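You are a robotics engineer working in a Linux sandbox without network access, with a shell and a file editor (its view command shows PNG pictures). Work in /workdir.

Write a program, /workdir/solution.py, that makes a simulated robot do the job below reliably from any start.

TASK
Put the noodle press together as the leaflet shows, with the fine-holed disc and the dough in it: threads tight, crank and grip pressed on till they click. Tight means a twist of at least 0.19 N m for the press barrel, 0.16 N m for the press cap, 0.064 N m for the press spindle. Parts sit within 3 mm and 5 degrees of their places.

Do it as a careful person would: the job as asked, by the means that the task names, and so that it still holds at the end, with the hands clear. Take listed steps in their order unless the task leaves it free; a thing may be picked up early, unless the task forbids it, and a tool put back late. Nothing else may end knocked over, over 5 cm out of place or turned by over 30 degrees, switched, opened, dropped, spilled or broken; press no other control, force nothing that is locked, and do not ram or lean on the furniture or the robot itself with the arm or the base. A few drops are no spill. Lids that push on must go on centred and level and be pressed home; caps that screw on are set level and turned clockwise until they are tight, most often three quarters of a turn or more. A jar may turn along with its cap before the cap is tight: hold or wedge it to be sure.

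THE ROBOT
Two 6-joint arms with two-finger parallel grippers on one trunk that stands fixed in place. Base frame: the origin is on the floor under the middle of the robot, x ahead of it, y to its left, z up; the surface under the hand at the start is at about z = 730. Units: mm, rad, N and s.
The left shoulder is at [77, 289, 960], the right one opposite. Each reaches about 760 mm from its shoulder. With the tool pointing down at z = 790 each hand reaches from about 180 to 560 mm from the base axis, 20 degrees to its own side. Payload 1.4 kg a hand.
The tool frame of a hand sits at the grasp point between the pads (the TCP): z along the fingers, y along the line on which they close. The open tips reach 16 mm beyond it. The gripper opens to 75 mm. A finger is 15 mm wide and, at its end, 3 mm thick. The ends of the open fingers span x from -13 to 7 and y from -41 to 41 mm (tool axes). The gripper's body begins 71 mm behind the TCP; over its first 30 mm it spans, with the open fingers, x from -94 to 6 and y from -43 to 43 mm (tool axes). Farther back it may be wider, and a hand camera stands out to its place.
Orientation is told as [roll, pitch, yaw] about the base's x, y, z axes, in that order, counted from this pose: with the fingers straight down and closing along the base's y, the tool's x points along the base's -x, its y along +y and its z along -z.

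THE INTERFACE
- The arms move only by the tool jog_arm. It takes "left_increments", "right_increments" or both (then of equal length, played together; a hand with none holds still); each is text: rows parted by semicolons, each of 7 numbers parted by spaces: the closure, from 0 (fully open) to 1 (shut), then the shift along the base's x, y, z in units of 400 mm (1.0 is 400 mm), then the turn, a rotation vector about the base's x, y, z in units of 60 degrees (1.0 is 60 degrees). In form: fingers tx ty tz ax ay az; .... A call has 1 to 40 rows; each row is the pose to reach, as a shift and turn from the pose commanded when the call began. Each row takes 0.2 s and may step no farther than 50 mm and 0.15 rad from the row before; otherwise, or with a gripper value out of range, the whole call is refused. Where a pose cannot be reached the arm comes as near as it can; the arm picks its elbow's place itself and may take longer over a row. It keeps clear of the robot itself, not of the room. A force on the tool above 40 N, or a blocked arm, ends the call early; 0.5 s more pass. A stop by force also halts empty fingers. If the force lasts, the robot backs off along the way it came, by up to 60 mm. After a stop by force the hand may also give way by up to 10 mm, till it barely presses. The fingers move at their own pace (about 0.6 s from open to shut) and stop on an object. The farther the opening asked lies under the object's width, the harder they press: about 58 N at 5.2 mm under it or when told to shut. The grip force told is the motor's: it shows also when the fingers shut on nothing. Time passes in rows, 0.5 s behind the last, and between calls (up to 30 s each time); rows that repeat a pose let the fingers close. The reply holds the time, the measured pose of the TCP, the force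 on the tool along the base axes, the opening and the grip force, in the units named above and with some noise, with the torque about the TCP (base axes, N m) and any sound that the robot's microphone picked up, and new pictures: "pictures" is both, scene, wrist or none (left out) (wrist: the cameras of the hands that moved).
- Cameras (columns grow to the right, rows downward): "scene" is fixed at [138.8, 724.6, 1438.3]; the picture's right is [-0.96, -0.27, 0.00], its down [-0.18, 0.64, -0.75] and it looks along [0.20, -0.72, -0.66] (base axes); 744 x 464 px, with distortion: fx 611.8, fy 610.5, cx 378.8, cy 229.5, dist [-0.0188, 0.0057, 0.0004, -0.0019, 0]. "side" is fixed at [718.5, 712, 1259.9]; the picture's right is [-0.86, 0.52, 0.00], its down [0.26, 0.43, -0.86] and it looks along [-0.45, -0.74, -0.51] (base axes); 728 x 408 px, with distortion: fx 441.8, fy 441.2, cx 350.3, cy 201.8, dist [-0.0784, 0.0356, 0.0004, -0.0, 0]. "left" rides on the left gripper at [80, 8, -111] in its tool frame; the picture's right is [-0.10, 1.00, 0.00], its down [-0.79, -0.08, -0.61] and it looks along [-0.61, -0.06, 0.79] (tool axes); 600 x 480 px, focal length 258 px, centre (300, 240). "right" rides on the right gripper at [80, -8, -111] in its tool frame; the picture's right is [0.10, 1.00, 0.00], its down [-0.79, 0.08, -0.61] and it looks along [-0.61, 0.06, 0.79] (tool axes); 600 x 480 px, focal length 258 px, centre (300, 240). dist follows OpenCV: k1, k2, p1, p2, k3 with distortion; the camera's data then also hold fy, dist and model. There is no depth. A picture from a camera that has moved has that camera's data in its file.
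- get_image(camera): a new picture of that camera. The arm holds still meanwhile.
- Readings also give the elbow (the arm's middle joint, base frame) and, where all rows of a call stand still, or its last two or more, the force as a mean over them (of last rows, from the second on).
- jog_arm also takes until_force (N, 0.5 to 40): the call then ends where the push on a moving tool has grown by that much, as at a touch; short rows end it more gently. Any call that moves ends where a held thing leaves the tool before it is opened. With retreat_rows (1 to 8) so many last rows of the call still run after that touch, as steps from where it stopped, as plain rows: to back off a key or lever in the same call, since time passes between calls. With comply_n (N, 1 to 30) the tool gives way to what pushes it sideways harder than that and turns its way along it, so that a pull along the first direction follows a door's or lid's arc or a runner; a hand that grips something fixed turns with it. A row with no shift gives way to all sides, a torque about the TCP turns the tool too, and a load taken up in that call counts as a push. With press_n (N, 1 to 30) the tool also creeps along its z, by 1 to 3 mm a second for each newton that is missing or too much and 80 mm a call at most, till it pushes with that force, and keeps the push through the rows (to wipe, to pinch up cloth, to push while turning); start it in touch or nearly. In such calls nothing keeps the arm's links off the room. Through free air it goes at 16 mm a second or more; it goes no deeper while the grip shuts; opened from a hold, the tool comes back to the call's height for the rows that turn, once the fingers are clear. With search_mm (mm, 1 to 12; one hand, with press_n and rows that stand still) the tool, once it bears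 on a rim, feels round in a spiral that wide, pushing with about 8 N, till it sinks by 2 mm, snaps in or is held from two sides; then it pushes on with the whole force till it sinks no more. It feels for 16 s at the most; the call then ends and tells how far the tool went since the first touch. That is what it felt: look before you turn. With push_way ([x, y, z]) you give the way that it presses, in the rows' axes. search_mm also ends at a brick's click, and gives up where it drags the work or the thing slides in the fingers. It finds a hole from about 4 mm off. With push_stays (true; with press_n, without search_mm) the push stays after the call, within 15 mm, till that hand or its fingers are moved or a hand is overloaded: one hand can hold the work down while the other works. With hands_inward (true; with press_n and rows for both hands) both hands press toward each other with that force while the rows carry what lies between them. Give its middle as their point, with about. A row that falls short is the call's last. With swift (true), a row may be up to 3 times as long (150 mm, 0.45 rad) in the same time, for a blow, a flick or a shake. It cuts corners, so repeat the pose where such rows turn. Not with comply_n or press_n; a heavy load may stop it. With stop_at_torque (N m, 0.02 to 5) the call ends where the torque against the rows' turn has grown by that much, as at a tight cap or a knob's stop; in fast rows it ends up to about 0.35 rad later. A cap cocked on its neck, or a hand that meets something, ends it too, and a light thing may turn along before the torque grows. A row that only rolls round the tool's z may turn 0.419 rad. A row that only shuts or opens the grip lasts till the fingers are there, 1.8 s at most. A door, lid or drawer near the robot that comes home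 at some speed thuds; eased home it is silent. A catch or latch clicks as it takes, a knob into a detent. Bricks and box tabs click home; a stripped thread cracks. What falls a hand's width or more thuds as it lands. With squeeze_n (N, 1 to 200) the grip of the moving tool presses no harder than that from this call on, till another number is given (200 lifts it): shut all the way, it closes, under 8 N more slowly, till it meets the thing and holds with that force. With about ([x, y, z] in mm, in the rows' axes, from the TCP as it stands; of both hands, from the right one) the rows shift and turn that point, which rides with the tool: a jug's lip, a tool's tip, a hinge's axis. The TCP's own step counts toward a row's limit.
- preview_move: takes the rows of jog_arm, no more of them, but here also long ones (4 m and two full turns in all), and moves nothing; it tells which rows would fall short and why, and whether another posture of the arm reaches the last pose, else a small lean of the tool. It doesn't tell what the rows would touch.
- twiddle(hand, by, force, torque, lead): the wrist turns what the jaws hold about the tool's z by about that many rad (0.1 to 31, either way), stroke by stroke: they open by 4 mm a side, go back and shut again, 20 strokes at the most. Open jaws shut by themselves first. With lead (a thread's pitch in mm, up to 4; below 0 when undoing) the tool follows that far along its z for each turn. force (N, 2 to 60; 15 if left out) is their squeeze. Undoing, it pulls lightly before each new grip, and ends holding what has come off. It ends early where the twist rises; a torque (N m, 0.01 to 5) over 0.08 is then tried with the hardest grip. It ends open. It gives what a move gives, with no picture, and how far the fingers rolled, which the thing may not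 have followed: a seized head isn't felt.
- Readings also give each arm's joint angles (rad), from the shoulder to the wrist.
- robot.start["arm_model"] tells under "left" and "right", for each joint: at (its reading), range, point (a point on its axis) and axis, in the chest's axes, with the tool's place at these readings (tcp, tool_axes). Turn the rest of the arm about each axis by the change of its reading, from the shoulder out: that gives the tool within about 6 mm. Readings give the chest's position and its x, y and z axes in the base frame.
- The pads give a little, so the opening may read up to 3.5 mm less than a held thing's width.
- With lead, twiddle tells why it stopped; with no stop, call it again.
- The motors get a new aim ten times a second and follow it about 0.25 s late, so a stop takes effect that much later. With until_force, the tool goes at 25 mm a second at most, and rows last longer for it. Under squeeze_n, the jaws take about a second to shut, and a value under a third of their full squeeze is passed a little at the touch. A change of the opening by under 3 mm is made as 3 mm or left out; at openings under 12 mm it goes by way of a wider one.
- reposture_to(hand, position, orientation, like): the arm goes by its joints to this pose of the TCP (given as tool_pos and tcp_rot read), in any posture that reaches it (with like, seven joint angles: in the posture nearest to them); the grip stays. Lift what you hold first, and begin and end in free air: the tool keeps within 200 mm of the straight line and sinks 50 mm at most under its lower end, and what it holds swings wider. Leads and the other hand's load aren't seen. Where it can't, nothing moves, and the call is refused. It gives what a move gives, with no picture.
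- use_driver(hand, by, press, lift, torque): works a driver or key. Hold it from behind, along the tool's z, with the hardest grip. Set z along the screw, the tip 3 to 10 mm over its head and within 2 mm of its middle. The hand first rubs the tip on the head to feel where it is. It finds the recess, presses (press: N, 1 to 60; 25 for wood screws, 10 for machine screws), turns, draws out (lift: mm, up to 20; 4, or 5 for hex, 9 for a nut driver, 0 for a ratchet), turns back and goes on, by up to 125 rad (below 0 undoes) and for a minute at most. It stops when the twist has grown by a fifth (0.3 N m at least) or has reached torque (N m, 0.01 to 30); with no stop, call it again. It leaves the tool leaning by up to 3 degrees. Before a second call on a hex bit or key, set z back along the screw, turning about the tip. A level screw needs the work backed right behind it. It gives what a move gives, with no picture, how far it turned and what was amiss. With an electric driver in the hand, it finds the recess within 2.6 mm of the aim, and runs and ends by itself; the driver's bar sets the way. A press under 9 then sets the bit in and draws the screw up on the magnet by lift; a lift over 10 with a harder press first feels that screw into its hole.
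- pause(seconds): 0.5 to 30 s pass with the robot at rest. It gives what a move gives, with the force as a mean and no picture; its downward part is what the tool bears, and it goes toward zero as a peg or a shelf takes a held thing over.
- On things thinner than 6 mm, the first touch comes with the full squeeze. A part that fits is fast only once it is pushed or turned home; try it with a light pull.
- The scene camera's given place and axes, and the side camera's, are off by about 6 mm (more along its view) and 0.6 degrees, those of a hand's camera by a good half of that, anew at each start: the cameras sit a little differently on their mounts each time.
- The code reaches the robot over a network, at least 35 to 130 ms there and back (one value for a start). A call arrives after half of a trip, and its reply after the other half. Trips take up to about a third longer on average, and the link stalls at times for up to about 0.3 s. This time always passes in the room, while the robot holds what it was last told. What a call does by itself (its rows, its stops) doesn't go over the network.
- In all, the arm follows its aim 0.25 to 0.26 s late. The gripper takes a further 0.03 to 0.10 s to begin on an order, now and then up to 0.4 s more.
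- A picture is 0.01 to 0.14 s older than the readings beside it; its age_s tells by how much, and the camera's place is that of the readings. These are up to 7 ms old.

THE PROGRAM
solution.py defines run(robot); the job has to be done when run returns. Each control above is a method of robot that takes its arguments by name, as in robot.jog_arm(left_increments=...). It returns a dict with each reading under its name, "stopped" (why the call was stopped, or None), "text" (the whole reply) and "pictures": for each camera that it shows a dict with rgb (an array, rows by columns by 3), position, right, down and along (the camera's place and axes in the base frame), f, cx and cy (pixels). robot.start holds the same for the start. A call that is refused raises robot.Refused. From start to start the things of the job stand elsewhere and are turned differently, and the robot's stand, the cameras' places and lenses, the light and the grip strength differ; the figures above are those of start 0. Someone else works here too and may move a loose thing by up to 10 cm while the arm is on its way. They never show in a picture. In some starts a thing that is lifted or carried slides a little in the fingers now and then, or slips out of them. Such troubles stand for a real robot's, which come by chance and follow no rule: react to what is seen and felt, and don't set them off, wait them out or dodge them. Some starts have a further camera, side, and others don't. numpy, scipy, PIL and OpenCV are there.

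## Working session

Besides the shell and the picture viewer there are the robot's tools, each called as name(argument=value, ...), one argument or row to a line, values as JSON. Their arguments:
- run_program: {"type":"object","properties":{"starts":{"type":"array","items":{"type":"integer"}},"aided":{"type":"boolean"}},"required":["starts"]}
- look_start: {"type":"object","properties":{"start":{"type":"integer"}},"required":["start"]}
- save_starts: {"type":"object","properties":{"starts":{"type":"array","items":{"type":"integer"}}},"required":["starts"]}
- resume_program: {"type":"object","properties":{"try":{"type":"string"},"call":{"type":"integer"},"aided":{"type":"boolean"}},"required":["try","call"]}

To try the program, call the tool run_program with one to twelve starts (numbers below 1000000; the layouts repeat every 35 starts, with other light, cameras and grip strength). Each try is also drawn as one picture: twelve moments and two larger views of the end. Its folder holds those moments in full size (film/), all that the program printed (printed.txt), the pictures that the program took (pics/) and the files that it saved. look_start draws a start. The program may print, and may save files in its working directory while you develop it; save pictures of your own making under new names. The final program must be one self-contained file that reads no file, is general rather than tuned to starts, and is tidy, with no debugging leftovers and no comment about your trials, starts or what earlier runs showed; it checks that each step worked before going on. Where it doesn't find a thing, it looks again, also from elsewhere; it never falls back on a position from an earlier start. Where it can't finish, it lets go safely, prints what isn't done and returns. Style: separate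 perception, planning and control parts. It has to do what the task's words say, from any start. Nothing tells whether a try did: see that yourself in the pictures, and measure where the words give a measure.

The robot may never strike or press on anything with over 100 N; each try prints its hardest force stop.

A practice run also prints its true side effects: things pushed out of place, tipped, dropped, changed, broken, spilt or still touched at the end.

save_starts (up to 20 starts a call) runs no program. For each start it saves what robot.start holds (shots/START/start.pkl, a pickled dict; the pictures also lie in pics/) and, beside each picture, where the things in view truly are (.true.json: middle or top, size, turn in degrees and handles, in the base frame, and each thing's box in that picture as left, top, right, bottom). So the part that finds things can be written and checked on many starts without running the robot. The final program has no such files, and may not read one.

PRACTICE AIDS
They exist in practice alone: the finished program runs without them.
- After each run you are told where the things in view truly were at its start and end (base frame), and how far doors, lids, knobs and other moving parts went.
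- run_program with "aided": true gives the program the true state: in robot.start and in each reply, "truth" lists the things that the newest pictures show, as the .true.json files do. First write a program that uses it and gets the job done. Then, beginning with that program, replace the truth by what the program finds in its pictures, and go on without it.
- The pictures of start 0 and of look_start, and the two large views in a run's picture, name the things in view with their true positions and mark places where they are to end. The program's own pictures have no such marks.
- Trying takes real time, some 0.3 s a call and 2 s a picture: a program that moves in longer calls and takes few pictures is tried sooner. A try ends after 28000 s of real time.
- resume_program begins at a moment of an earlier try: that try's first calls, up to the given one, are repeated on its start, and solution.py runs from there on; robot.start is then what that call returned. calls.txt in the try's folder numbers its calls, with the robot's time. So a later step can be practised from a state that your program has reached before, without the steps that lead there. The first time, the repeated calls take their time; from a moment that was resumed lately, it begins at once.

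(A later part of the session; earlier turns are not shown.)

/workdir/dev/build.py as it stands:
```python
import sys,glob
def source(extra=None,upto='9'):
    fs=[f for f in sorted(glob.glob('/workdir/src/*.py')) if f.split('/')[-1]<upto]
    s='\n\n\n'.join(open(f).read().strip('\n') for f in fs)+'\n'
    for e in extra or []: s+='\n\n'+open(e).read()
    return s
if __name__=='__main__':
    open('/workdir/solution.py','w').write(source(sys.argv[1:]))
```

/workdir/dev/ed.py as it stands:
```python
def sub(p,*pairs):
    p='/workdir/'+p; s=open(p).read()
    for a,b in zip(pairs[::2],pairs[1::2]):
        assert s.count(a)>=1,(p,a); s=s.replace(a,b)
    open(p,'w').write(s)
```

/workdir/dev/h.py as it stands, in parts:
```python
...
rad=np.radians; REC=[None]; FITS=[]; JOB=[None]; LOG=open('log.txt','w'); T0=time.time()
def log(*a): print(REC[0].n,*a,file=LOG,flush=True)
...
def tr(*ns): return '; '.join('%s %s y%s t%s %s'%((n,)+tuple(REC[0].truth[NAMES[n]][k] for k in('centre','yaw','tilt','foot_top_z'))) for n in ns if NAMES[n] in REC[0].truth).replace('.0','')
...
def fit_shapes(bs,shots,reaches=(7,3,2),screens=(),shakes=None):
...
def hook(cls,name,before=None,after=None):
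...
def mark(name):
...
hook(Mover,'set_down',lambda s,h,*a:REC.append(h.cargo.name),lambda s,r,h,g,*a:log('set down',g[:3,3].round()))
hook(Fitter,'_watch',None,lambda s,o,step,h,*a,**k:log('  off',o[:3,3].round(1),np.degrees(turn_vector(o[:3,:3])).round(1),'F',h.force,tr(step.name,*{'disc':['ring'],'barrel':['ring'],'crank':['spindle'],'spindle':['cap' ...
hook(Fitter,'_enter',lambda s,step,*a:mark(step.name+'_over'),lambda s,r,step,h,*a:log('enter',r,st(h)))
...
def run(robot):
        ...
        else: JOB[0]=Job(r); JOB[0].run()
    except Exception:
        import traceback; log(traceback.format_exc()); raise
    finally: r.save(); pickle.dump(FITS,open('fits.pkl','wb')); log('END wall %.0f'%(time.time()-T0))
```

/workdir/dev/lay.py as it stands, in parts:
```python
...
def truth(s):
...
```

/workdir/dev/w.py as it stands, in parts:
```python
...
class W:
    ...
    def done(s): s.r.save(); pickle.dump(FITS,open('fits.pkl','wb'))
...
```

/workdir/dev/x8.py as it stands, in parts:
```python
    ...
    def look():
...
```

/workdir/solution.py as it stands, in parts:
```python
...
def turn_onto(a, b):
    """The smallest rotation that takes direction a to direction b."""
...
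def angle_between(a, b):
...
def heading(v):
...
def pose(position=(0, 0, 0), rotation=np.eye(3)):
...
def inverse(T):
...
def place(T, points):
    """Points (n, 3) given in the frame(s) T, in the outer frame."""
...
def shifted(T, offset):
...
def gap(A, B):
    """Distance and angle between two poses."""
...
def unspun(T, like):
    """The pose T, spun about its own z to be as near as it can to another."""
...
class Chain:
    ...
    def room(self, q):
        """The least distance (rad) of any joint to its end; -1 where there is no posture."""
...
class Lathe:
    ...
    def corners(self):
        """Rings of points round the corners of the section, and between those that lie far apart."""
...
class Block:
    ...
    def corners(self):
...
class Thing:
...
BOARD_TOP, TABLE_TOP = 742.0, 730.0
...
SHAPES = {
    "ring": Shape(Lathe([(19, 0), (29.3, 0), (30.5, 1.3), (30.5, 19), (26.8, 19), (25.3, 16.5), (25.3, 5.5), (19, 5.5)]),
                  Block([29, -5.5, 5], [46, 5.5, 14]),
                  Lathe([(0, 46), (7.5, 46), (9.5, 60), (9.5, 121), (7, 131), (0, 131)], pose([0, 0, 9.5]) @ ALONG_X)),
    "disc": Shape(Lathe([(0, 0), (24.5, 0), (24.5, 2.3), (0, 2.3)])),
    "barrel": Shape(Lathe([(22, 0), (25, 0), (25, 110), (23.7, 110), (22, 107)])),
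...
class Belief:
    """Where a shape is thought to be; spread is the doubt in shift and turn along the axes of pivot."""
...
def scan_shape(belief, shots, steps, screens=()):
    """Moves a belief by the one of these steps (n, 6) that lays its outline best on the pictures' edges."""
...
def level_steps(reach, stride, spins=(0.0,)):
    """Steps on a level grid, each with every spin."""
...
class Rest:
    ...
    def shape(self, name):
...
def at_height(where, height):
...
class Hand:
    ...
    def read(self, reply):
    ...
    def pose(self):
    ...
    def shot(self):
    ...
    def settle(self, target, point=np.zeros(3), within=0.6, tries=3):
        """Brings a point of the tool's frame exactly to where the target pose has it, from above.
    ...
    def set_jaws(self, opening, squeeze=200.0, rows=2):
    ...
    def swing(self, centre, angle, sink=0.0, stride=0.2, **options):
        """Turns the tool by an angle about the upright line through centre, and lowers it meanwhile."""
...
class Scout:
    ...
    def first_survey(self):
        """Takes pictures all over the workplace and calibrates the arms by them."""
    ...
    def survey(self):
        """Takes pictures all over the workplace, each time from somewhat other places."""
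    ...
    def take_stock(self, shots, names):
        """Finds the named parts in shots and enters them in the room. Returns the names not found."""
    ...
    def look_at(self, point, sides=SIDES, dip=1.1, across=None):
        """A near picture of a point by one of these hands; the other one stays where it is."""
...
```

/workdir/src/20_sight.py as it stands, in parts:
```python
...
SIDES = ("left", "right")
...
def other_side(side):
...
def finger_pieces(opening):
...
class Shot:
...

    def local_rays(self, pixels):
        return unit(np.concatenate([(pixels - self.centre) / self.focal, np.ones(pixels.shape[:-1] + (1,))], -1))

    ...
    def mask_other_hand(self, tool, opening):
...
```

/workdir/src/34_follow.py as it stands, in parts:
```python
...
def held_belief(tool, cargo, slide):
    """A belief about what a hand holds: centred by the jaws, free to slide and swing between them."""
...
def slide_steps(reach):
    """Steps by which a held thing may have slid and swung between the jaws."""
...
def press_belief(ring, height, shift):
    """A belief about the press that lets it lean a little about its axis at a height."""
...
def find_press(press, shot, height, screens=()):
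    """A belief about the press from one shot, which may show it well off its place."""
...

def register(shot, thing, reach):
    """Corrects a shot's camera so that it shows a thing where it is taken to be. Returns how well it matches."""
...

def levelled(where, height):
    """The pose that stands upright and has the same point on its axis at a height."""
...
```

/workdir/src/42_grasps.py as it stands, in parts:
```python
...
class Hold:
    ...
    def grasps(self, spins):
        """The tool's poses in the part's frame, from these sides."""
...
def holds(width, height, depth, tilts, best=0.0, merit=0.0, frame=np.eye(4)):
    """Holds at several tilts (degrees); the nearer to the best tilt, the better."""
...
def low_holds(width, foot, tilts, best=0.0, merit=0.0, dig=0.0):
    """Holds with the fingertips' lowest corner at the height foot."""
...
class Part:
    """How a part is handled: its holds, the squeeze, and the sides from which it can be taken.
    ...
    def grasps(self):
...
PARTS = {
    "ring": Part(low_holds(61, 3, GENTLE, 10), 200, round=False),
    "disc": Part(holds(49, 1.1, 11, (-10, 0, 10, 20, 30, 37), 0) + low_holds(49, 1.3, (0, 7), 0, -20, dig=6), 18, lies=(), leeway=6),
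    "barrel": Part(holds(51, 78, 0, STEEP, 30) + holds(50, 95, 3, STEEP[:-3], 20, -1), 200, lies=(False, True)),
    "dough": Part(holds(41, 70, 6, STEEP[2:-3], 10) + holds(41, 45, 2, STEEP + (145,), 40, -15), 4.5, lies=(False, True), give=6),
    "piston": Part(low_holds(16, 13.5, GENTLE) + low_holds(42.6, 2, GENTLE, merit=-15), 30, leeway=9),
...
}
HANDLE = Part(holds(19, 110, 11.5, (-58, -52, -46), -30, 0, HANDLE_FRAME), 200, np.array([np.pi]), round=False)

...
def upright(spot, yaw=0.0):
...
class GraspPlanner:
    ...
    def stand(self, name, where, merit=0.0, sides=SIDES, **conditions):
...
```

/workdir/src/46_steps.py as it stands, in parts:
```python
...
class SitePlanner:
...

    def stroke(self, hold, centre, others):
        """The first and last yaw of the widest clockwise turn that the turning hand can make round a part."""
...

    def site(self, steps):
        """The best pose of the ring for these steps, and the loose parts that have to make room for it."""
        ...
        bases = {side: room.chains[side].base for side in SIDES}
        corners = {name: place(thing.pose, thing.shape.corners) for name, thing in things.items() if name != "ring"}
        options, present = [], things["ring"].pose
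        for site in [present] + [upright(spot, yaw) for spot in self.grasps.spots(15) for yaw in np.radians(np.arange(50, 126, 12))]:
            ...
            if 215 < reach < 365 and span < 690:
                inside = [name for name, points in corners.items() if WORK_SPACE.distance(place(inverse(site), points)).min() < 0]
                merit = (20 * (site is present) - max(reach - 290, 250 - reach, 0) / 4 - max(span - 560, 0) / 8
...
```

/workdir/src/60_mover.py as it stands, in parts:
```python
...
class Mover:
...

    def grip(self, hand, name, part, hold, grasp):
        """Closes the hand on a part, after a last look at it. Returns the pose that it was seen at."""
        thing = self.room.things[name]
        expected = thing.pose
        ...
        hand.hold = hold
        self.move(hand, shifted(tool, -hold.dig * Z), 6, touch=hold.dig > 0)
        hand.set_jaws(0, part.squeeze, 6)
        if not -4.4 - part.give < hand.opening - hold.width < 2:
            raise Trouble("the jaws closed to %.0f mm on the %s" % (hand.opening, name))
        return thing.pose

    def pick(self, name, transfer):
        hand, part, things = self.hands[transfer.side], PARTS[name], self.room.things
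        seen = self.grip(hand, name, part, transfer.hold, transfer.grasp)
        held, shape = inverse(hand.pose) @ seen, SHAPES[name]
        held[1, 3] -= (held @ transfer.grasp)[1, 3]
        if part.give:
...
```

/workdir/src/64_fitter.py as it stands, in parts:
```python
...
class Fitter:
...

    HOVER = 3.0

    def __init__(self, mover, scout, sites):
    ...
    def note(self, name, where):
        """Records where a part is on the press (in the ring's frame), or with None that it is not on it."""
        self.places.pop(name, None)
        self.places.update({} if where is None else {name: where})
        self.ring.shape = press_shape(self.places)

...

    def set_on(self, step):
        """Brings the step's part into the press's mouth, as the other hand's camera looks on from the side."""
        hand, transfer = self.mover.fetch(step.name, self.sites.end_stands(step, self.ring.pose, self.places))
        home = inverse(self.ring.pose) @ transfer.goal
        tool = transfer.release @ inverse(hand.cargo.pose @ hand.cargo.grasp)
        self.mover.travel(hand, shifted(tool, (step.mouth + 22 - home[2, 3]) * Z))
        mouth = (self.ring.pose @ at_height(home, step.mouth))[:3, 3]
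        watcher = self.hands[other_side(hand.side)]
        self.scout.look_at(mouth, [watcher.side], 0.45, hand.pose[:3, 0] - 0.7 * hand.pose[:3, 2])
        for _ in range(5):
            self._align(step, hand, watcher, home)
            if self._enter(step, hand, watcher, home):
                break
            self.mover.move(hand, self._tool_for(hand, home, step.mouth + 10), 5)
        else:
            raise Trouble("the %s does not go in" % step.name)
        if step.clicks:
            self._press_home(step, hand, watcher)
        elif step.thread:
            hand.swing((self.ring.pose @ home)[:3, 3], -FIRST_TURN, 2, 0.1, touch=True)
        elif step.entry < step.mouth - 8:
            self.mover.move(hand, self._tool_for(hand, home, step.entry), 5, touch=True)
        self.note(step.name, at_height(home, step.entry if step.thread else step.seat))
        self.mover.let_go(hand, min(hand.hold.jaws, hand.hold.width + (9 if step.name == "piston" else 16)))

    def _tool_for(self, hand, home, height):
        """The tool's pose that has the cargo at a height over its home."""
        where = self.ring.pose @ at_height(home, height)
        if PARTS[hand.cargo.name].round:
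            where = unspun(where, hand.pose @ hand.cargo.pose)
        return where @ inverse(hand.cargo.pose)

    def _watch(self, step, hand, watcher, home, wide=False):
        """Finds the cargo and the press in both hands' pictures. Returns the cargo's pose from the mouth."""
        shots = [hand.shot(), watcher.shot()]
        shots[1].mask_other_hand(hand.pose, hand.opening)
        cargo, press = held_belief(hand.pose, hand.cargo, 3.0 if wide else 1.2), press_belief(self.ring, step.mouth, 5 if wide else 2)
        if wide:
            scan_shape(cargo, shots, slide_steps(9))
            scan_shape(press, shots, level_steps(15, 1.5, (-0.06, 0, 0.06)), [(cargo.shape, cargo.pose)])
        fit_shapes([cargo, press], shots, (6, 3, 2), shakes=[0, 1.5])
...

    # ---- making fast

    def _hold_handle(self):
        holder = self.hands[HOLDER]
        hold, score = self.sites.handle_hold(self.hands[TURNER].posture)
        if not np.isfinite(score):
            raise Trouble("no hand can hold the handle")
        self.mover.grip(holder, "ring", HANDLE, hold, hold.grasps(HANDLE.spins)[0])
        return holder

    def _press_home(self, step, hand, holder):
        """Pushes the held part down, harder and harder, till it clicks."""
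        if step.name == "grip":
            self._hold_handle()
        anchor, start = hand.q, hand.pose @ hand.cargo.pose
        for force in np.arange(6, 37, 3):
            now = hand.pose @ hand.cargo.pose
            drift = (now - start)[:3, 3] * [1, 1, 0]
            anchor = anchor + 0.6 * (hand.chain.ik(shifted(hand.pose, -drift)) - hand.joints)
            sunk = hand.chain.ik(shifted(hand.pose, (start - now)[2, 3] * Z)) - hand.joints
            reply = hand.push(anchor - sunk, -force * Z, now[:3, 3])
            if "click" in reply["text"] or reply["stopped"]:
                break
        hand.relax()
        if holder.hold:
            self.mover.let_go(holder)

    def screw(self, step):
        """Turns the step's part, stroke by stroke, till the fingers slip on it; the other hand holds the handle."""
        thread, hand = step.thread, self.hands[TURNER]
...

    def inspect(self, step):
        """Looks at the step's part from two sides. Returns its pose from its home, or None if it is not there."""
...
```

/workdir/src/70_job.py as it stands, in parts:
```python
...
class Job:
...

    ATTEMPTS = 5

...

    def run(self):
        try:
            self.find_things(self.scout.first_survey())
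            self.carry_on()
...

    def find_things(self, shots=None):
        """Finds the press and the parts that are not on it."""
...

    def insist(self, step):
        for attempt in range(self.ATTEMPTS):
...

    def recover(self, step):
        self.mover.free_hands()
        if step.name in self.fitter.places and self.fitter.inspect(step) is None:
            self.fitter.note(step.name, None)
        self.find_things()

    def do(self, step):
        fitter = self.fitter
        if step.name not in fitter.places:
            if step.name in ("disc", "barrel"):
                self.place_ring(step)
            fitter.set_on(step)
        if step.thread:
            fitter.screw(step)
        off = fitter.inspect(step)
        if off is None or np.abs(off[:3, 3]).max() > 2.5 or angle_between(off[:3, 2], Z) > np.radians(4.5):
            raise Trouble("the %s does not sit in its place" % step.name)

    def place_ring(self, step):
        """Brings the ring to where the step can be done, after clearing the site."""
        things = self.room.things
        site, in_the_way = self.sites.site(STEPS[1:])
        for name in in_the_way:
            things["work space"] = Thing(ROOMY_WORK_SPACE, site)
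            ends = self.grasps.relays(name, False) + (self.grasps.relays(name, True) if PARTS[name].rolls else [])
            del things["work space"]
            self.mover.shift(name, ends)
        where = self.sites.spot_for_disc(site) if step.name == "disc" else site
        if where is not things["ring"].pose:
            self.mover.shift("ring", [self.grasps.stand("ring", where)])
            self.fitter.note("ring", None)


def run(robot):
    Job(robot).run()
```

```bash
cd /workdir/dev && python3 - <<'E'
from ed import sub
def cut(s,a,b,new):
    i=s.index(a); j=s.index(b,i) if b else len(s); return s[:i]+new+s[j:]
sub('src/20_sight.py','''    def local_rays(self''','''    def correct(self, motion):
        self.tool, self.camera = motion @ self.tool, motion @ self.camera

    def local_rays(self''')
s=open('/workdir/src/34_follow.py').read()
s=cut(s,'def register(','def levelled(','''def register(shot, thing, reach, screens=()):
    """Corrects a shot's camera so that it shows a thing where it is taken to be."""
    view = pose(thing.middle, turn_onto(Z, thing.middle - shot.camera[:3, 3]))
    belief = Belief(thing.shape, thing.pose, [reach / 2, reach / 2, 5, 0.02, 0.02, 0.02], view)
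    scan_shape(belief, [shot], level_steps(reach, 1.5), screens)
    fit_shapes([belief], [shot], (5, 3, 2), screens)
    shot.correct(thing.pose @ inverse(belief.pose))


''')
s+='''

class Watch:
    """Follows a held part and the press's mouth in two pictures at a time.

    One is the carrying hand's own. The other hand stands still at the side; the press shows where its camera is.
    """

    def __init__(self, cargo, press, mouth):
        self.cargo, self.press, self.mouth = cargo, press, mouth
        self.side_camera = None

    def update(self, own, side, anew):
        """Refits both, anew or from the last look. Tells whether the pictures show them."""
        cargo, press = held_belief(own.tool, self.cargo, 3.0 if anew else 1.2), self.press
        if anew:
            scan_shape(cargo, [own], slide_steps(7.5))
            screens = [(cargo.shape, cargo.pose)]
            press = find_press(press, own, self.mouth, screens)
            side.mask_other_hand(own.tool, own.opening)
            register(side, Thing(press.shape, press.pose), 24, screens)
            side.mask_other_hand(own.tool, own.opening)
            cargo = held_belief(own.tool, Thing(cargo.shape, inverse(own.tool) @ cargo.pose), 3.0)
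            scan_shape(cargo, [own, side], slide_steps(6))
        else:
            side.correct(self.side_camera @ inverse(side.camera))
            side.mask_other_hand(own.tool, own.opening)
        press = press_belief(press, self.mouth, 2.5)
        cameras = fit_shapes([cargo, press], [own, side], (6, 3, 2), shakes=[0, 2])
        if min(cargo.match, press.match) < 0.5:
            return False
        self.cargo.pose, self.press.pose = inverse(own.tool) @ cargo.pose, levelled(press.pose, self.mouth)
        self.side_camera = self.press.pose @ inverse(press.pose) @ cameras[1]
        return True
'''
open('/workdir/src/34_follow.py','w').write(s)

sub('src/42_grasps.py','''HANDLE = Part(''','''RIM = Part(low_holds(61, 16, (0, 10, 20, 30)), 12)
HANDLE = Part(''')
sub('src/46_steps.py','''    def stroke(self''','''    def rim_holds(self):
        """The best side, hold and grasp for the top of the ring's wall, in each of three directions."""
        scores = np.array([self.grasps.rate(side, "ring", RIM, self.room.things["ring"], 10) for side in SIDES])
        out = []
        for sector in range(3):
            these = np.where((RIM.spins + 0.01) % np.pi // (np.pi / 3) == sector, scores, -np.inf)
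            side, hold, spin = np.unravel_index(these.argmax(), these.shape)
            if np.isfinite(these.max()):
                out.append((SIDES[side], RIM.holds[hold], RIM.grasps[hold, spin]))
        return out

    def stroke(self''','''    def site(self, steps):''','''    def intruders(self, site):
        """The things that lie in the work space of a site."""
        return [name for name, thing in self.room.things.items()
                if name != "ring" and WORK_SPACE.distance(place(inverse(site) @ thing.pose, thing.shape.corners)).min() < 0]

    def site(self, steps):''','''        corners = {name: place(thing.pose, thing.shape.corners) for name, thing in things.items() if name != "ring"}
''','','''[name for name, points in corners.items() if WORK_SPACE.distance(place(inverse(site), points)).min() < 0]''','self.intruders(site)')
s=open('/workdir/src/60_mover.py').read()
s=s.replace('''    def grip(self, hand, name, part, hold, grasp):
        """Closes the hand on a part, after a last look at it. Returns the pose that it was seen at."""
''','''    def approach(self, hand, name, part, hold, grasp):
        """Brings the open hand round a part, after a last look at it."""
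''').replace('''touch=hold.dig > 0)
        hand.set_jaws(0''','''touch=hold.dig > 0)

    def grip(self, hand, name, part, hold, grasp):
        self.approach(hand, name, part, hold, grasp)
        hand.set_jaws(0''').replace('''(hand.opening, name))
        return thing.pose
''','''(hand.opening, name))
''').replace('''        seen = self.grip(hand, name, part, transfer.hold, transfer.grasp)
''','''        self.grip(hand, name, part, transfer.hold, transfer.grasp)
        seen = things[name].pose
''')
open('/workdir/src/60_mover.py','w').write(s)

s=open('/workdir/src/64_fitter.py').read()
s=cut(s,'    def set_on(','    # ---- making fast','''    def set_on(self, step):
        """Brings the step's part into the press's mouth, as the other hand's camera looks on from the side."""
        self.ring.pose = at_height(self.ring.pose, BOARD_TOP)
        hand, transfer = self.mover.fetch(step.name, self.sites.end_stands(step, self.ring.pose, self.places))
        home = inverse(self.ring.pose) @ transfer.goal
        tool = transfer.release @ inverse(hand.cargo.pose @ hand.cargo.grasp)
        self.mover.travel(hand, shifted(tool, (step.mouth + self.HIGH - home[2, 3]) * Z))
        mouth, side = (self.ring.pose @ at_height(home, step.mouth))[:3, 3], other_side(hand.side)
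        self.scout.look_at(mouth, 60, [side], 0.45, hand.pose[:3, 0] - 0.7 * hand.pose[:3, 2])
        watch = Watch(hand.cargo, self.ring, step.mouth)
        for _ in range(4):
            self._align(step, hand, watch, home)
            if self._enter(step, hand, watch, home):
                break
            self.mover.move(hand, self._tool_for(hand, home, step.mouth + self.HIGH), 5)
        else:
            raise Trouble("the %s does not go in" % step.name)
        self.note(step.name, at_height(home, step.entry if step.thread else step.seat))
        try:
            self.mover.park(side)
            self._send_home(step, hand, home)
        finally:
            self.mover.let_go(hand, hand.hold.width + PARTS[step.name].leeway)
        self.mover.park(hand.side)

    def _tool_for(self, hand, home, height):
        """The tool's pose that has the cargo at a height over its home."""
        where = self.ring.pose @ at_height(home, height)
        if PARTS[hand.cargo.name].round:
            where = unspun(where, hand.pose @ hand.cargo.pose)
        return where @ inverse(hand.cargo.pose)

    def _offset(self, step, hand, watch, home, anew=False):
        """The cargo's pose from the press's mouth, as both hands' cameras show it."""
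        for wide in (True,) if anew else (False, True):
            if watch.update(hand.shot(), self.hands[other_side(hand.side)].shot(), wide):
                return inverse(self.ring.pose @ at_height(home, step.mouth)) @ hand.pose @ hand.cargo.pose
        raise Trouble("the %s or the press is not to be seen" % step.name)

    def _align(self, step, hand, watch, home):
        """Brings the cargo, and the fingertips if they are lower, to hover just over the mouth."""
        for attempt in range(8):
            off = self._offset(step, hand, watch, home, attempt == 0)
            tips = place(inverse(hand.cargo.pose), np.vstack(finger_pieces(hand.opening)[:2]))
            hover, aside = self.HOVER - min(tips[:, 2].min(), 0), np.hypot(*off[:2, 3])
            if aside < 0.7 + 0.12 * attempt and abs(off[2, 3] - hover - 0.5) < 2.5:
                return
            hand.settle(self._tool_for(hand, home, step.mouth + hover + 2.5 * (attempt == 0)), hand.cargo.pose[:3, 3])
            self.mover.check(hand)
        if aside > 2.5:
            raise Trouble("the %s cannot be brought over its place" % step.name)

    def _enter(self, step, hand, watch, home):
        """Lets the cargo down a little way, and tells whether it is in the mouth."""
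        depth = min(step.mouth - step.entry, 6)
        if depth <= 0:
            return True
        above = (inverse(self.ring.pose) @ hand.pose @ hand.cargo.pose)[2, 3] - step.mouth
        self.mover.move(hand, shifted(hand.pose, -(above + depth + 4) * Z), 3.5, touch=True, rest=2)
        off = self._offset(step, hand, watch, home)
        return off[2, 3] < -0.45 * depth and np.hypot(*off[:2, 3]) < 3

    def _send_home(self, step, hand, home):
        """Does what the hand can do for a part in the mouth before it lets go."""
        if step.clicks:
            self._press_home(step, hand, self.hands[HOLDER])
        elif step.thread:
            hand.swing((self.ring.pose @ home)[:3, 3], -FIRST_TURN, 2, 0.1, touch=True)
        elif step.entry < step.mouth - 8:
            self.mover.move(hand, self._tool_for(hand, home, step.entry), 5, touch=True)

''')
s=s.replace('    HOVER = 3.0\n','    HOVER, HIGH = 3.0, 24.0\n')
s=s.replace('''    # ---- making fast
''','''    # ---- making fast

    def secure(self, step):
        """Makes the step's part fast, and checks that it sits in its place."""
        if step.thread:
            self.screw(step)
        if self.seated(step):
            return
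        if step.name == "disc":
            self.sweep_in()
        if not self.seated(step):
            raise Trouble("the %s does not sit in its place" % step.name)

    def sweep_in(self):
        """Closes the fingertips just over the ring's rim, from several sides, to sweep in a disc that lies on it."""
        self.ring.pose = at_height(self.ring.pose, BOARD_TOP)
        for side, hold, grasp in self.sites.rim_holds():
            hand = self.hands[side]
            self.mover.park(other_side(side))
            self.mover.approach(hand, "ring", RIM, hold, grasp)
            start = hand.pose
            for rise in np.arange(1.5, 12, 1.5):
                hand.set_jaws(50.5, RIM.squeeze)
                if hand.opening < 57:
                    break
                hand.set_jaws(70)
                self.mover.move(hand, shifted(start, rise * Z), 1.0)
            self.mover.let_go(hand)
''')
s=s.replace('''        holder = self.hands[HOLDER]
        hold, score''','''        holder, self.ring.pose = self.hands[HOLDER], at_height(self.ring.pose, BOARD_TOP)
        hold, score''')
s=cut(s,'    def inspect(',None,'''    def seated(self, step):
        off = self.inspect(step)
        return off is not None and np.abs(off[:3, 3]).max() < 3.5 and angle_between(off[:3, 2], Z) < np.radians(5)

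    def inspect(self, step):
        """Looks at the step's part from two sides. Returns its pose from its home, or None if it is not there."""
        home, below = at_height(self.places[step.name], step.seat), self.below(step)
        top = step.seat + SHAPES[step.name].corners[:, 2].max()
        inside = step.name in ("disc", "dough", "piston")
        size = 0 if inside else min(top / 2, 60)
        point = (self.ring.pose @ at_height(home, top - size))[:3, 3]
        self.mover.park(HOLDER)
        shots = [self.scout.look_at(point, size + 25, [TURNER], 1.25 if inside else 0.8)]
        self.mover.park(TURNER)
        shots.append(self.scout.look_at(point, size + 25, SIDES, 1.0 if inside else 0.45, point - shots[0].camera[:3, 3]))
        whole = find_press(self.ring, shots[0], top)
        register(shots[1], Thing(whole.shape, whole.pose), 24)
        press = press_belief(Thing(below.shape, whole.pose), top, 2)
        part = Belief(SHAPES[step.name], whole.pose @ self.places[step.name], [1.2, 1.2, 4, 0.04, 0.04, 0.3])
        scan_shape(part, shots, np.outer(np.arange(-10, 10.1), [0, 0, 1, 0, 0, 0]), [(press.shape, press.pose)])
        fit_shapes([part, press], shots, (5, 3, 2), shakes=[0, 1.5])
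        if press.match < 0.5:
            raise Trouble("the press is not where it was")
        self.ring.pose = levelled(press.pose, top)
        if part.match < step.likeness:
            return None
        found = inverse(press.pose) @ part.pose
        self.note(step.name, upright(at_height(home, found[2, 3])[:3, 3], heading(found[:3, 0])))
        return inverse(home) @ found
''')
s=s.replace('''        self.places.pop(name, None)
        self.places.update({} if where is None else {name: where})
''','''        self.places = {other: at for other, at in {**self.places, name: where}.items() if at is not None}
''')
open('/workdir/src/64_fitter.py','w').write(s)

s=open('/workdir/src/70_job.py').read()
s=s.replace('ATTEMPTS = 5','ATTEMPTS = 6').replace('self.find_things(self.scout.first_survey())','self.find_things(shots=self.scout.first_survey())')
s=cut(s,'    def find_things(','    def insist(','''    def find_things(self, maybe=None, shots=None):
        """Finds the press and the parts that are still to be put on; the one named maybe need not be found."""
        names = ["ring"] + [step.name for step in self.steps]
        for _ in range(3):
            missing = [name for name in self.scout.take_stock(shots or self.scout.survey(), names) if name != maybe]
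            if not missing:
                return
            shots = None
        raise Trouble("the %s is nowhere to be seen" % " and the ".join(missing))

''')
s=cut(s,'    def recover(','\n\ndef run(','''    def recover(self, step):
        """Frees the hands and looks round. If the step's part lies nowhere else, it is taken to be on the press."""
        fitter, things, name = self.fitter, self.room.things, step.name
        self.mover.free_hands()
        self.site = None
        self.find_things(name)
        if name in things and np.linalg.norm((things[name].middle - fitter.ring.pose[:3, 3])[:2]) > 20:
            fitter.note(name, None)
        else:
            things.pop(name, None)
            guess = at_height(places_for(step, fitter.places)[0], step.entry if step.thread else step.seat)
            fitter.note(name, fitter.places.get(name, guess))

    def do(self, step):
        if step.name not in self.fitter.places:
            self.prepare(step)
            self.fitter.set_on(step)
        elif step.thread or step.clicks:
            self.clear(self.fitter.ring.pose)
        self.fitter.secure(step)

    def prepare(self, step):
        """Makes room for the work and, as long as it is bare, brings the ring to where the step can be done."""
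        ring = self.fitter.ring
        if "barrel" in self.fitter.places:
            return self.clear(ring.pose)
        if self.site is None:
            self.site, in_the_way = self.sites.site(STEPS[1:])
            self.clear(self.site, in_the_way)
        where = self.sites.spot_for_disc(self.site) if step.name == "disc" else self.site
        distance, angle = gap(where, ring.pose)
        if distance > 14 or angle > 0.14:
            self.mover.shift("ring", [self.grasps.stand("ring", where)])

    def clear(self, site, names=None):
        """Moves the named parts, or else the loose ones in its work space, away from a site."""
        things = self.room.things
        for name in [name for name in self.sites.intruders(site) if name in LOOSE] if names is None else names:
            things["work space"] = Thing(ROOMY_WORK_SPACE, site)
            ends = [stand for flat in PARTS[name].lies for stand in self.grasps.relays(name, flat)]
            del things["work space"]
            self.mover.shift(name, ends)
''')
open('/workdir/src/70_job.py','w').write(s)

s=open('h.py').read()
s=s.replace("hook(Fitter,'_watch'","hook(Fitter,'_offset'")
s=s.replace("def run(robot):","""def _truth_yaw(s,o,step):
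    if step.name=='spindle' and o is not None and TRUE_YAW:
        yaw=rad(REC[0].truth['press spindle']['yaw'])+JOB[0].room.calibration.board[2]-heading(s.ring.pose[:3,0]); s.note('spindle',upright(s.places['spindle'][:3,3],yaw))
TRUE_YAW=True; MOST_TROUBLES=4; TROUBLES=[0]
hook(Fitter,'inspect',None,_truth_yaw)
hook(Fitter,'_send_home',lambda s,step,*a:mark(step.name+'_in'))
hook(Fitter,'sweep_in',None,lambda s,r:log('swept',tr('disc','ring')))
class Enough(Exception): pass
def _count(s,step):
    TROUBLES[0]+=1
    if TROUBLES[0]>MOST_TROUBLES: raise Enough
hook(Job,'recover',_count)
def run(robot):""").replace("    except Exception:\n","    except Enough: log('ENOUGH')\n    except Exception:\n")
open('h.py','w').write(s)
E
cd /workdir; dev/go.sh; python3 -m pyflakes solution.py 2>/dev/null | head
```

```text
(no output)
```

```bash
cd /workdir; ls; wc -l src/*.py; cat dev/go.sh; ls runs | tail -5
```

```text
__pycache__
dev
pics
runs
shots
solution.py
src
start0
    14 src/00_head.py
   201 src/10_geometry.py
   201 src/15_shapes.py
   336 src/20_sight.py
   151 src/25_fit.py
   198 src/30_find.py
    26 src/32_tell.py
    99 src/34_follow.py
   182 src/40_room.py
   231 src/42_grasps.py
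    48 src/44_views.py
   180 src/46_steps.py
   150 src/50_hand.py
   176 src/60_mover.py
    83 src/62_scout.py
   241 src/64_fitter.py
   107 src/70_job.py
  2624 total
#!/bin/bash
# go.sh [RUNDIR MARK [script]] : builds solution.py with the harness, resuming from the mark if given
cd /workdir
if [ -z "$1" ]; then python3 dev/build.py dev/debug.py dev/h.py; else d=$(ls -d runs/$1* | head -1); echo "STATE='$(cat $d/state_$2.txt)'" > /tmp/state.py
python3 dev/build.py dev/debug.py dev/h.py /tmp/state.py $3; echo $d; grep "MARK $2 " $d/log.txt | tail -1; fi; python3 -m py_compile solution.py
024_start1
024_start15
024_start19
024_start22
024_start4
```

```bash
cd /workdir; cat src/64_fitter.py src/70_job.py
```

```text
# =============================================================================
# Control: fitting parts to the press
# =============================================================================

class Fitter:
    """Sets parts on the press, screws or presses them home, and checks them."""

    HOVER, HIGH = 3.0, 24.0

    def __init__(self, mover, scout, sites):
        self.mover, self.scout, self.sites = mover, scout, sites
        self.room, self.hands = mover.room, mover.hands
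        self.places = {}

    @property
    def ring(self):
        return self.room.things["ring"]

    def note(self, name, where):
        """Records where a part is on the press (in the ring's frame), or with None that it is not on it."""
        self.places = {other: at for other, at in {**self.places, name: where}.items() if at is not None}
        self.ring.shape = press_shape(self.places)

    def below(self, step):
        """The press without the step's part."""
        return Thing(press_shape({name: where for name, where in self.places.items() if name != step.name}), self.ring.pose)

    # ---- setting on

    def set_on(self, step):
        """Brings the step's part into the press's mouth, as the other hand's camera looks on from the side."""
        self.ring.pose = at_height(self.ring.pose, BOARD_TOP)
        hand, transfer = self.mover.fetch(step.name, self.sites.end_stands(step, self.ring.pose, self.places))
        home = inverse(self.ring.pose) @ transfer.goal
        tool = transfer.release @ inverse(hand.cargo.pose @ hand.cargo.grasp)
        self.mover.travel(hand, shifted(tool, (step.mouth + self.HIGH - home[2, 3]) * Z))
        mouth, side = (self.ring.pose @ at_height(home, step.mouth))[:3, 3], other_side(hand.side)
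        self.scout.look_at(mouth, 60, [side], 0.45, hand.pose[:3, 0] - 0.7 * hand.pose[:3, 2])
        watch = Watch(hand.cargo, self.ring, step.mouth)
        for _ in range(4):
            self._align(step, hand, watch, home)
            if self._enter(step, hand, watch, home):
                break
            self.mover.move(hand, self._tool_for(hand, home, step.mouth + self.HIGH), 5)
        else:
            raise Trouble("the %s does not go in" % step.name)
        self.note(step.name, at_height(home, step.entry if step.thread else step.seat))
        try:
            self.mover.park(side)
            self._send_home(step, hand, home)
        finally:
            self.mover.let_go(hand, hand.hold.width + PARTS[step.name].leeway)
        self.mover.park(hand.side)

    def _tool_for(self, hand, home, height):
        """The tool's pose that has the cargo at a height over its home."""
        where = self.ring.pose @ at_height(home, height)
        if PARTS[hand.cargo.name].round:
            where = unspun(where, hand.pose @ hand.cargo.pose)
        return where @ inverse(hand.cargo.pose)

    def _offset(self, step, hand, watch, home, anew=False):
        """The cargo's pose from the press's mouth, as both hands' cameras show it."""
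        for wide in (True,) if anew else (False, True):
            if watch.update(hand.shot(), self.hands[other_side(hand.side)].shot(), wide):
                return inverse(self.ring.pose @ at_height(home, step.mouth)) @ hand.pose @ hand.cargo.pose
        raise Trouble("the %s or the press is not to be seen" % step.name)

    def _align(self, step, hand, watch, home):
        """Brings the cargo, and the fingertips if they are lower, to hover just over the mouth."""
        for attempt in range(8):
            off = self._offset(step, hand, watch, home, attempt == 0)
            tips = place(inverse(hand.cargo.pose), np.vstack(finger_pieces(hand.opening)[:2]))
            hover, aside = self.HOVER - min(tips[:, 2].min(), 0), np.hypot(*off[:2, 3])
            if aside < 0.7 + 0.12 * attempt and abs(off[2, 3] - hover - 0.5) < 2.5:
                return
            hand.settle(self._tool_for(hand, home, step.mouth + hover + 2.5 * (attempt == 0)), hand.cargo.pose[:3, 3])
            self.mover.check(hand)
        if aside > 2.5:
            raise Trouble("the %s cannot be brought over its place" % step.name)

    def _enter(self, step, hand, watch, home):
        """Lets the cargo down a little way, and tells whether it is in the mouth."""
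        depth = min(step.mouth - step.entry, 6)
        if depth <= 0:
            return True
        above = (inverse(self.ring.pose) @ hand.pose @ hand.cargo.pose)[2, 3] - step.mouth
        self.mover.move(hand, shifted(hand.pose, -(above + depth + 4) * Z), 3.5, touch=True, rest=2)
        off = self._offset(step, hand, watch, home)
        return off[2, 3] < -0.45 * depth and np.hypot(*off[:2, 3]) < 3

    def _send_home(self, step, hand, home):
        """Does what the hand can do for a part in the mouth before it lets go."""
        if step.clicks:
            self._press_home(step, hand, self.hands[HOLDER])
        elif step.thread:
            hand.swing((self.ring.pose @ home)[:3, 3], -FIRST_TURN, 2, 0.1, touch=True)
        elif step.entry < step.mouth - 8:
            self.mover.move(hand, self._tool_for(hand, home, step.entry), 5, touch=True)

    # ---- making fast

    def secure(self, step):
        """Makes the step's part fast, and checks that it sits in its place."""
        if step.thread:
            self.screw(step)
        if self.seated(step):
            return
        if step.name == "disc":
            self.sweep_in()
        if not self.seated(step):
            raise Trouble("the %s does not sit in its place" % step.name)

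    def sweep_in(self):
        """Closes the fingertips just over the ring's rim, from several sides, to sweep in a disc that lies on it."""
        self.ring.pose = at_height(self.ring.pose, BOARD_TOP)
        for side, hold, grasp in self.sites.rim_holds():
            hand = self.hands[side]
            self.mover.park(other_side(side))
            self.mover.approach(hand, "ring", RIM, hold, grasp)
            start = hand.pose
            for rise in np.arange(1.5, 12, 1.5):
                hand.set_jaws(50.5, RIM.squeeze)
                if hand.opening < 57:
                    break
                hand.set_jaws(70)
                self.mover.move(hand, shifted(start, rise * Z), 1.0)
            self.mover.let_go(hand)

    def _hold_handle(self):
        holder, self.ring.pose = self.hands[HOLDER], at_height(self.ring.pose, BOARD_TOP)
        hold, score = self.sites.handle_hold(self.hands[TURNER].posture)
        if not np.isfinite(score):
            raise Trouble("no hand can hold the handle")
        self.mover.grip(holder, "ring", HANDLE, hold, hold.grasps(HANDLE.spins)[0])
        return holder

    def _press_home(self, step, hand, holder):
        """Pushes the held part down, harder and harder, till it clicks."""
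        if step.name == "grip":
            self._hold_handle()
        anchor, start = hand.q, hand.pose @ hand.cargo.pose
        for force in np.arange(6, 37, 3):
            now = hand.pose @ hand.cargo.pose
            drift = (now - start)[:3, 3] * [1, 1, 0]
            anchor = anchor + 0.6 * (hand.chain.ik(shifted(hand.pose, -drift)) - hand.joints)
            sunk = hand.chain.ik(shifted(hand.pose, (start - now)[2, 3] * Z)) - hand.joints
            reply = hand.push(anchor - sunk, -force * Z, now[:3, 3])
            if "click" in reply["text"] or reply["stopped"]:
                break
        hand.relax()
        if holder.hold:
            self.mover.let_go(holder)

    def screw(self, step):
        """Turns the step's part, stroke by stroke, till the fingers slip on it; the other hand holds the handle."""
        thread, hand = step.thread, self.hands[TURNER]
        self.mover.park(TURNER)
        holder = self._hold_handle()
        part = Thing(SHAPES[step.name], self.ring.pose @ self.places[step.name])
        first, last = self.sites.stroke(thread.hold, part.pose[:3, 3], holder.posture)

        def tool(yaw):
            return pose(part.pose[:3, 3]) @ thread.hold.grasps(np.array([yaw]))[0]

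        def yaw_now():
            return (first + last) / 2 + wrap(heading(-hand.pose[:3, 0]) - (first + last) / 2)

        self.mover.travel(hand, withdrawn(tool(first), 30), thread.hold.jaws)
        hand.hold, left = thread.hold, 2 * np.pi * (2 + 1.5 * (step.entry - step.seat) / thread.pitch)
        while left > 0:
            self._follow_part(step, part, hand)
            self.mover.move(hand, tool(first), 10)
            hand.set_jaws(0, thread.squeeze, 1)
            if abs(hand.opening + 1 - thread.hold.width) > 3:
                raise Trouble("the jaws closed to %.0f mm on the %s" % (hand.opening, step.name))
            sink = thread.pitch * (first - last) / (2 * np.pi)
            reply = hand.swing(part.pose[:3, 3], last - yaw_now(), sink, touch=True, rest=1, stop_at_torque=1.15 * thread.twist)
            left -= first - yaw_now()
            if reply["stopped"] and "torque" not in reply["stopped"]:
                self.mover.check(hand)
            if reply["stopped"] and yaw_now() - last > 0.45 and self._wring(hand, part, thread):
                break
            hand.set_jaws(thread.hold.jaws)
            part.pose = shifted(part.pose, -sink * Z)
            hand.follow(hand.chain.ik(np.array([tool(yaw) for yaw in np.linspace(yaw_now(), first, 16)])), swift=True)
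            self.mover.check(hand)
        else:
            raise Trouble("the %s does not become tight" % step.name)
        self.note(step.name, at_height(self.places[step.name], step.seat))
        self.mover.let_go(hand)
        self.mover.let_go(holder)

    def _follow_part(self, step, part, hand):
        """Refits the part that is being screwed on, from between the open jaws."""
        belief, below = resting_belief(part, 3, spin=1e-4), self.below(step)
        shots, screens = [hand.shot()], [(below.shape, below.pose)]
        scan_shape(belief, shots, level_steps(8, 1.0), screens)
        fit_shapes([belief], shots, (5, 3, 2), screens)
        if belief.match < 0.4:
            raise Trouble("the %s is not to be seen on the press" % step.name)
        part.pose = levelled(belief.pose, step.thread.hold.height)
        self.ring.pose[:2, 3] = part.pose[:2, 3]

    def _wring(self, hand, part, thread):
        """A short, slow turn; tells whether the twist at its end is well over what is asked."""
        hand.swing(part.pose[:3, 3], -0.45, stride=0.07, touch=True, rest=2)
        self.mover.check(hand)
        return hand.torque[2] > 0.08 + 1.25 * thread.twist

    # ---- checking

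    def seated(self, step):
        off = self.inspect(step)
        return off is not None and np.abs(off[:3, 3]).max() < 3.5 and angle_between(off[:3, 2], Z) < np.radians(5)

    def inspect(self, step):
        """Looks at the step's part from two sides. Returns its pose from its home, or None if it is not there."""
        home, below = at_height(self.places[step.name], step.seat), self.below(step)
        top = step.seat + SHAPES[step.name].corners[:, 2].max()
        inside = step.name in ("disc", "dough", "piston")
        size = 0 if inside else min(top / 2, 60)
        point = (self.ring.pose @ at_height(home, top - size))[:3, 3]
        self.mover.park(HOLDER)
        shots = [self.scout.look_at(point, size + 25, [TURNER], 1.25 if inside else 0.8)]
        self.mover.park(TURNER)
        shots.append(self.scout.look_at(point, size + 25, SIDES, 1.0 if inside else 0.45, point - shots[0].camera[:3, 3]))
        whole = find_press(self.ring, shots[0], top)
        register(shots[1], Thing(whole.shape, whole.pose), 24)
        press = press_belief(Thing(below.shape, whole.pose), top, 2)
        part = Belief(SHAPES[step.name], whole.pose @ self.places[step.name], [1.2, 1.2, 4, 0.04, 0.04, 0.3])
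        scan_shape(part, shots, np.outer(np.arange(-10, 10.1), [0, 0, 1, 0, 0, 0]), [(press.shape, press.pose)])
        fit_shapes([part, press], shots, (5, 3, 2), shakes=[0, 1.5])
        if press.match < 0.5:
            raise Trouble("the press is not where it was")
        self.ring.pose = levelled(press.pose, top)
        if part.match < step.likeness:
            return None
        found = inverse(press.pose) @ part.pose
        self.note(step.name, upright(at_height(home, found[2, 3])[:3, 3], heading(found[:3, 0])))
        return inverse(home) @ found
# =============================================================================
# The job
# =============================================================================

class Job:
    """Goes through the leaflet's steps, and looks round anew whenever one of them goes wrong."""

    ATTEMPTS = 6

    def __init__(self, robot):
        self.refusal = robot.Refused
        calibration = Calibration(robot.start)
        self.room = Room(calibration)
        self.grasps = GraspPlanner(self.room)
        self.sites = SitePlanner(self.room, self.grasps)
        self.mover = Mover(robot, calibration, self.room, self.grasps)
        self.scout = Scout(self.mover, calibration)
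        self.fitter = Fitter(self.mover, self.scout, self.sites)
        self.steps, self.site = list(STEPS), None

    def run(self):
        try:
            self.find_things(shots=self.scout.first_survey())
            self.carry_on()
            print("The noodle press is put together.")
        except (Trouble, self.refusal) as trouble:
            print("Giving up: %s. Not done: %s." % (trouble, ", ".join(step.name for step in self.steps) or "nothing"))
            self.tidy_up()

    def carry_on(self):
        while self.steps:
            self.insist(self.steps[0])
            self.steps.pop(0)
        self.mover.park(*SIDES)

    def tidy_up(self):
        try:
            self.mover.free_hands()
        except (Trouble, self.refusal) as trouble:
            print("While letting go:", trouble)

    def find_things(self, maybe=None, shots=None):
        """Finds the press and the parts that are still to be put on; the one named maybe need not be found."""
        names = ["ring"] + [step.name for step in self.steps]
        for _ in range(3):
            missing = [name for name in self.scout.take_stock(shots or self.scout.survey(), names) if name != maybe]
            if not missing:
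                return
            shots = None
        raise Trouble("the %s is nowhere to be seen" % " and the ".join(missing))

    def insist(self, step):
        for attempt in range(self.ATTEMPTS):
            try:
                if attempt:
                    self.recover(step)
                return self.do(step)
            except (Trouble, self.refusal) as trouble:
                print("Trouble with the %s: %s." % (step.name, trouble))
        raise Trouble("the %s could not be put on" % step.name)

    def recover(self, step):
        """Frees the hands and looks round. If the step's part lies nowhere else, it is taken to be on the press."""
        fitter, things, name = self.fitter, self.room.things, step.name
        self.mover.free_hands()
        self.site = None
        self.find_things(name)
        if name in things and np.linalg.norm((things[name].middle - fitter.ring.pose[:3, 3])[:2]) > 20:
            fitter.note(name, None)
        else:
            things.pop(name, None)
            guess = at_height(places_for(step, fitter.places)[0], step.entry if step.thread else step.seat)
            fitter.note(name, fitter.places.get(name, guess))

    def do(self, step):
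        if step.name not in self.fitter.places:
            self.prepare(step)
            self.fitter.set_on(step)
        elif step.thread or step.clicks:
            self.clear(self.fitter.ring.pose)
        self.fitter.secure(step)

    def prepare(self, step):
        """Makes room for the work and, as long as it is bare, brings the ring to where the step can be done."""
        ring = self.fitter.ring
        if "barrel" in self.fitter.places:
            return self.clear(ring.pose)
        if self.site is None:
            self.site, in_the_way = self.sites.site(STEPS[1:])
            self.clear(self.site, in_the_way)
        where = self.sites.spot_for_disc(self.site) if step.name == "disc" else self.site
        distance, angle = gap(where, ring.pose)
        if distance > 14 or angle > 0.14:
            self.mover.shift("ring", [self.grasps.stand("ring", where)])

    def clear(self, site, names=None):
        """Moves the named parts, or else the loose ones in its work space, away from a site."""
        things = self.room.things
        for name in [name for name in self.sites.intruders(site) if name in LOOSE] if names is None else names:
            things["work space"] = Thing(ROOMY_WORK_SPACE, site)
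            ends = [stand for flat in PARTS[name].lies for stand in self.grasps.relays(name, flat)]
            del things["work space"]
            self.mover.shift(name, ends)


def run(robot):
    Job(robot).run()
```

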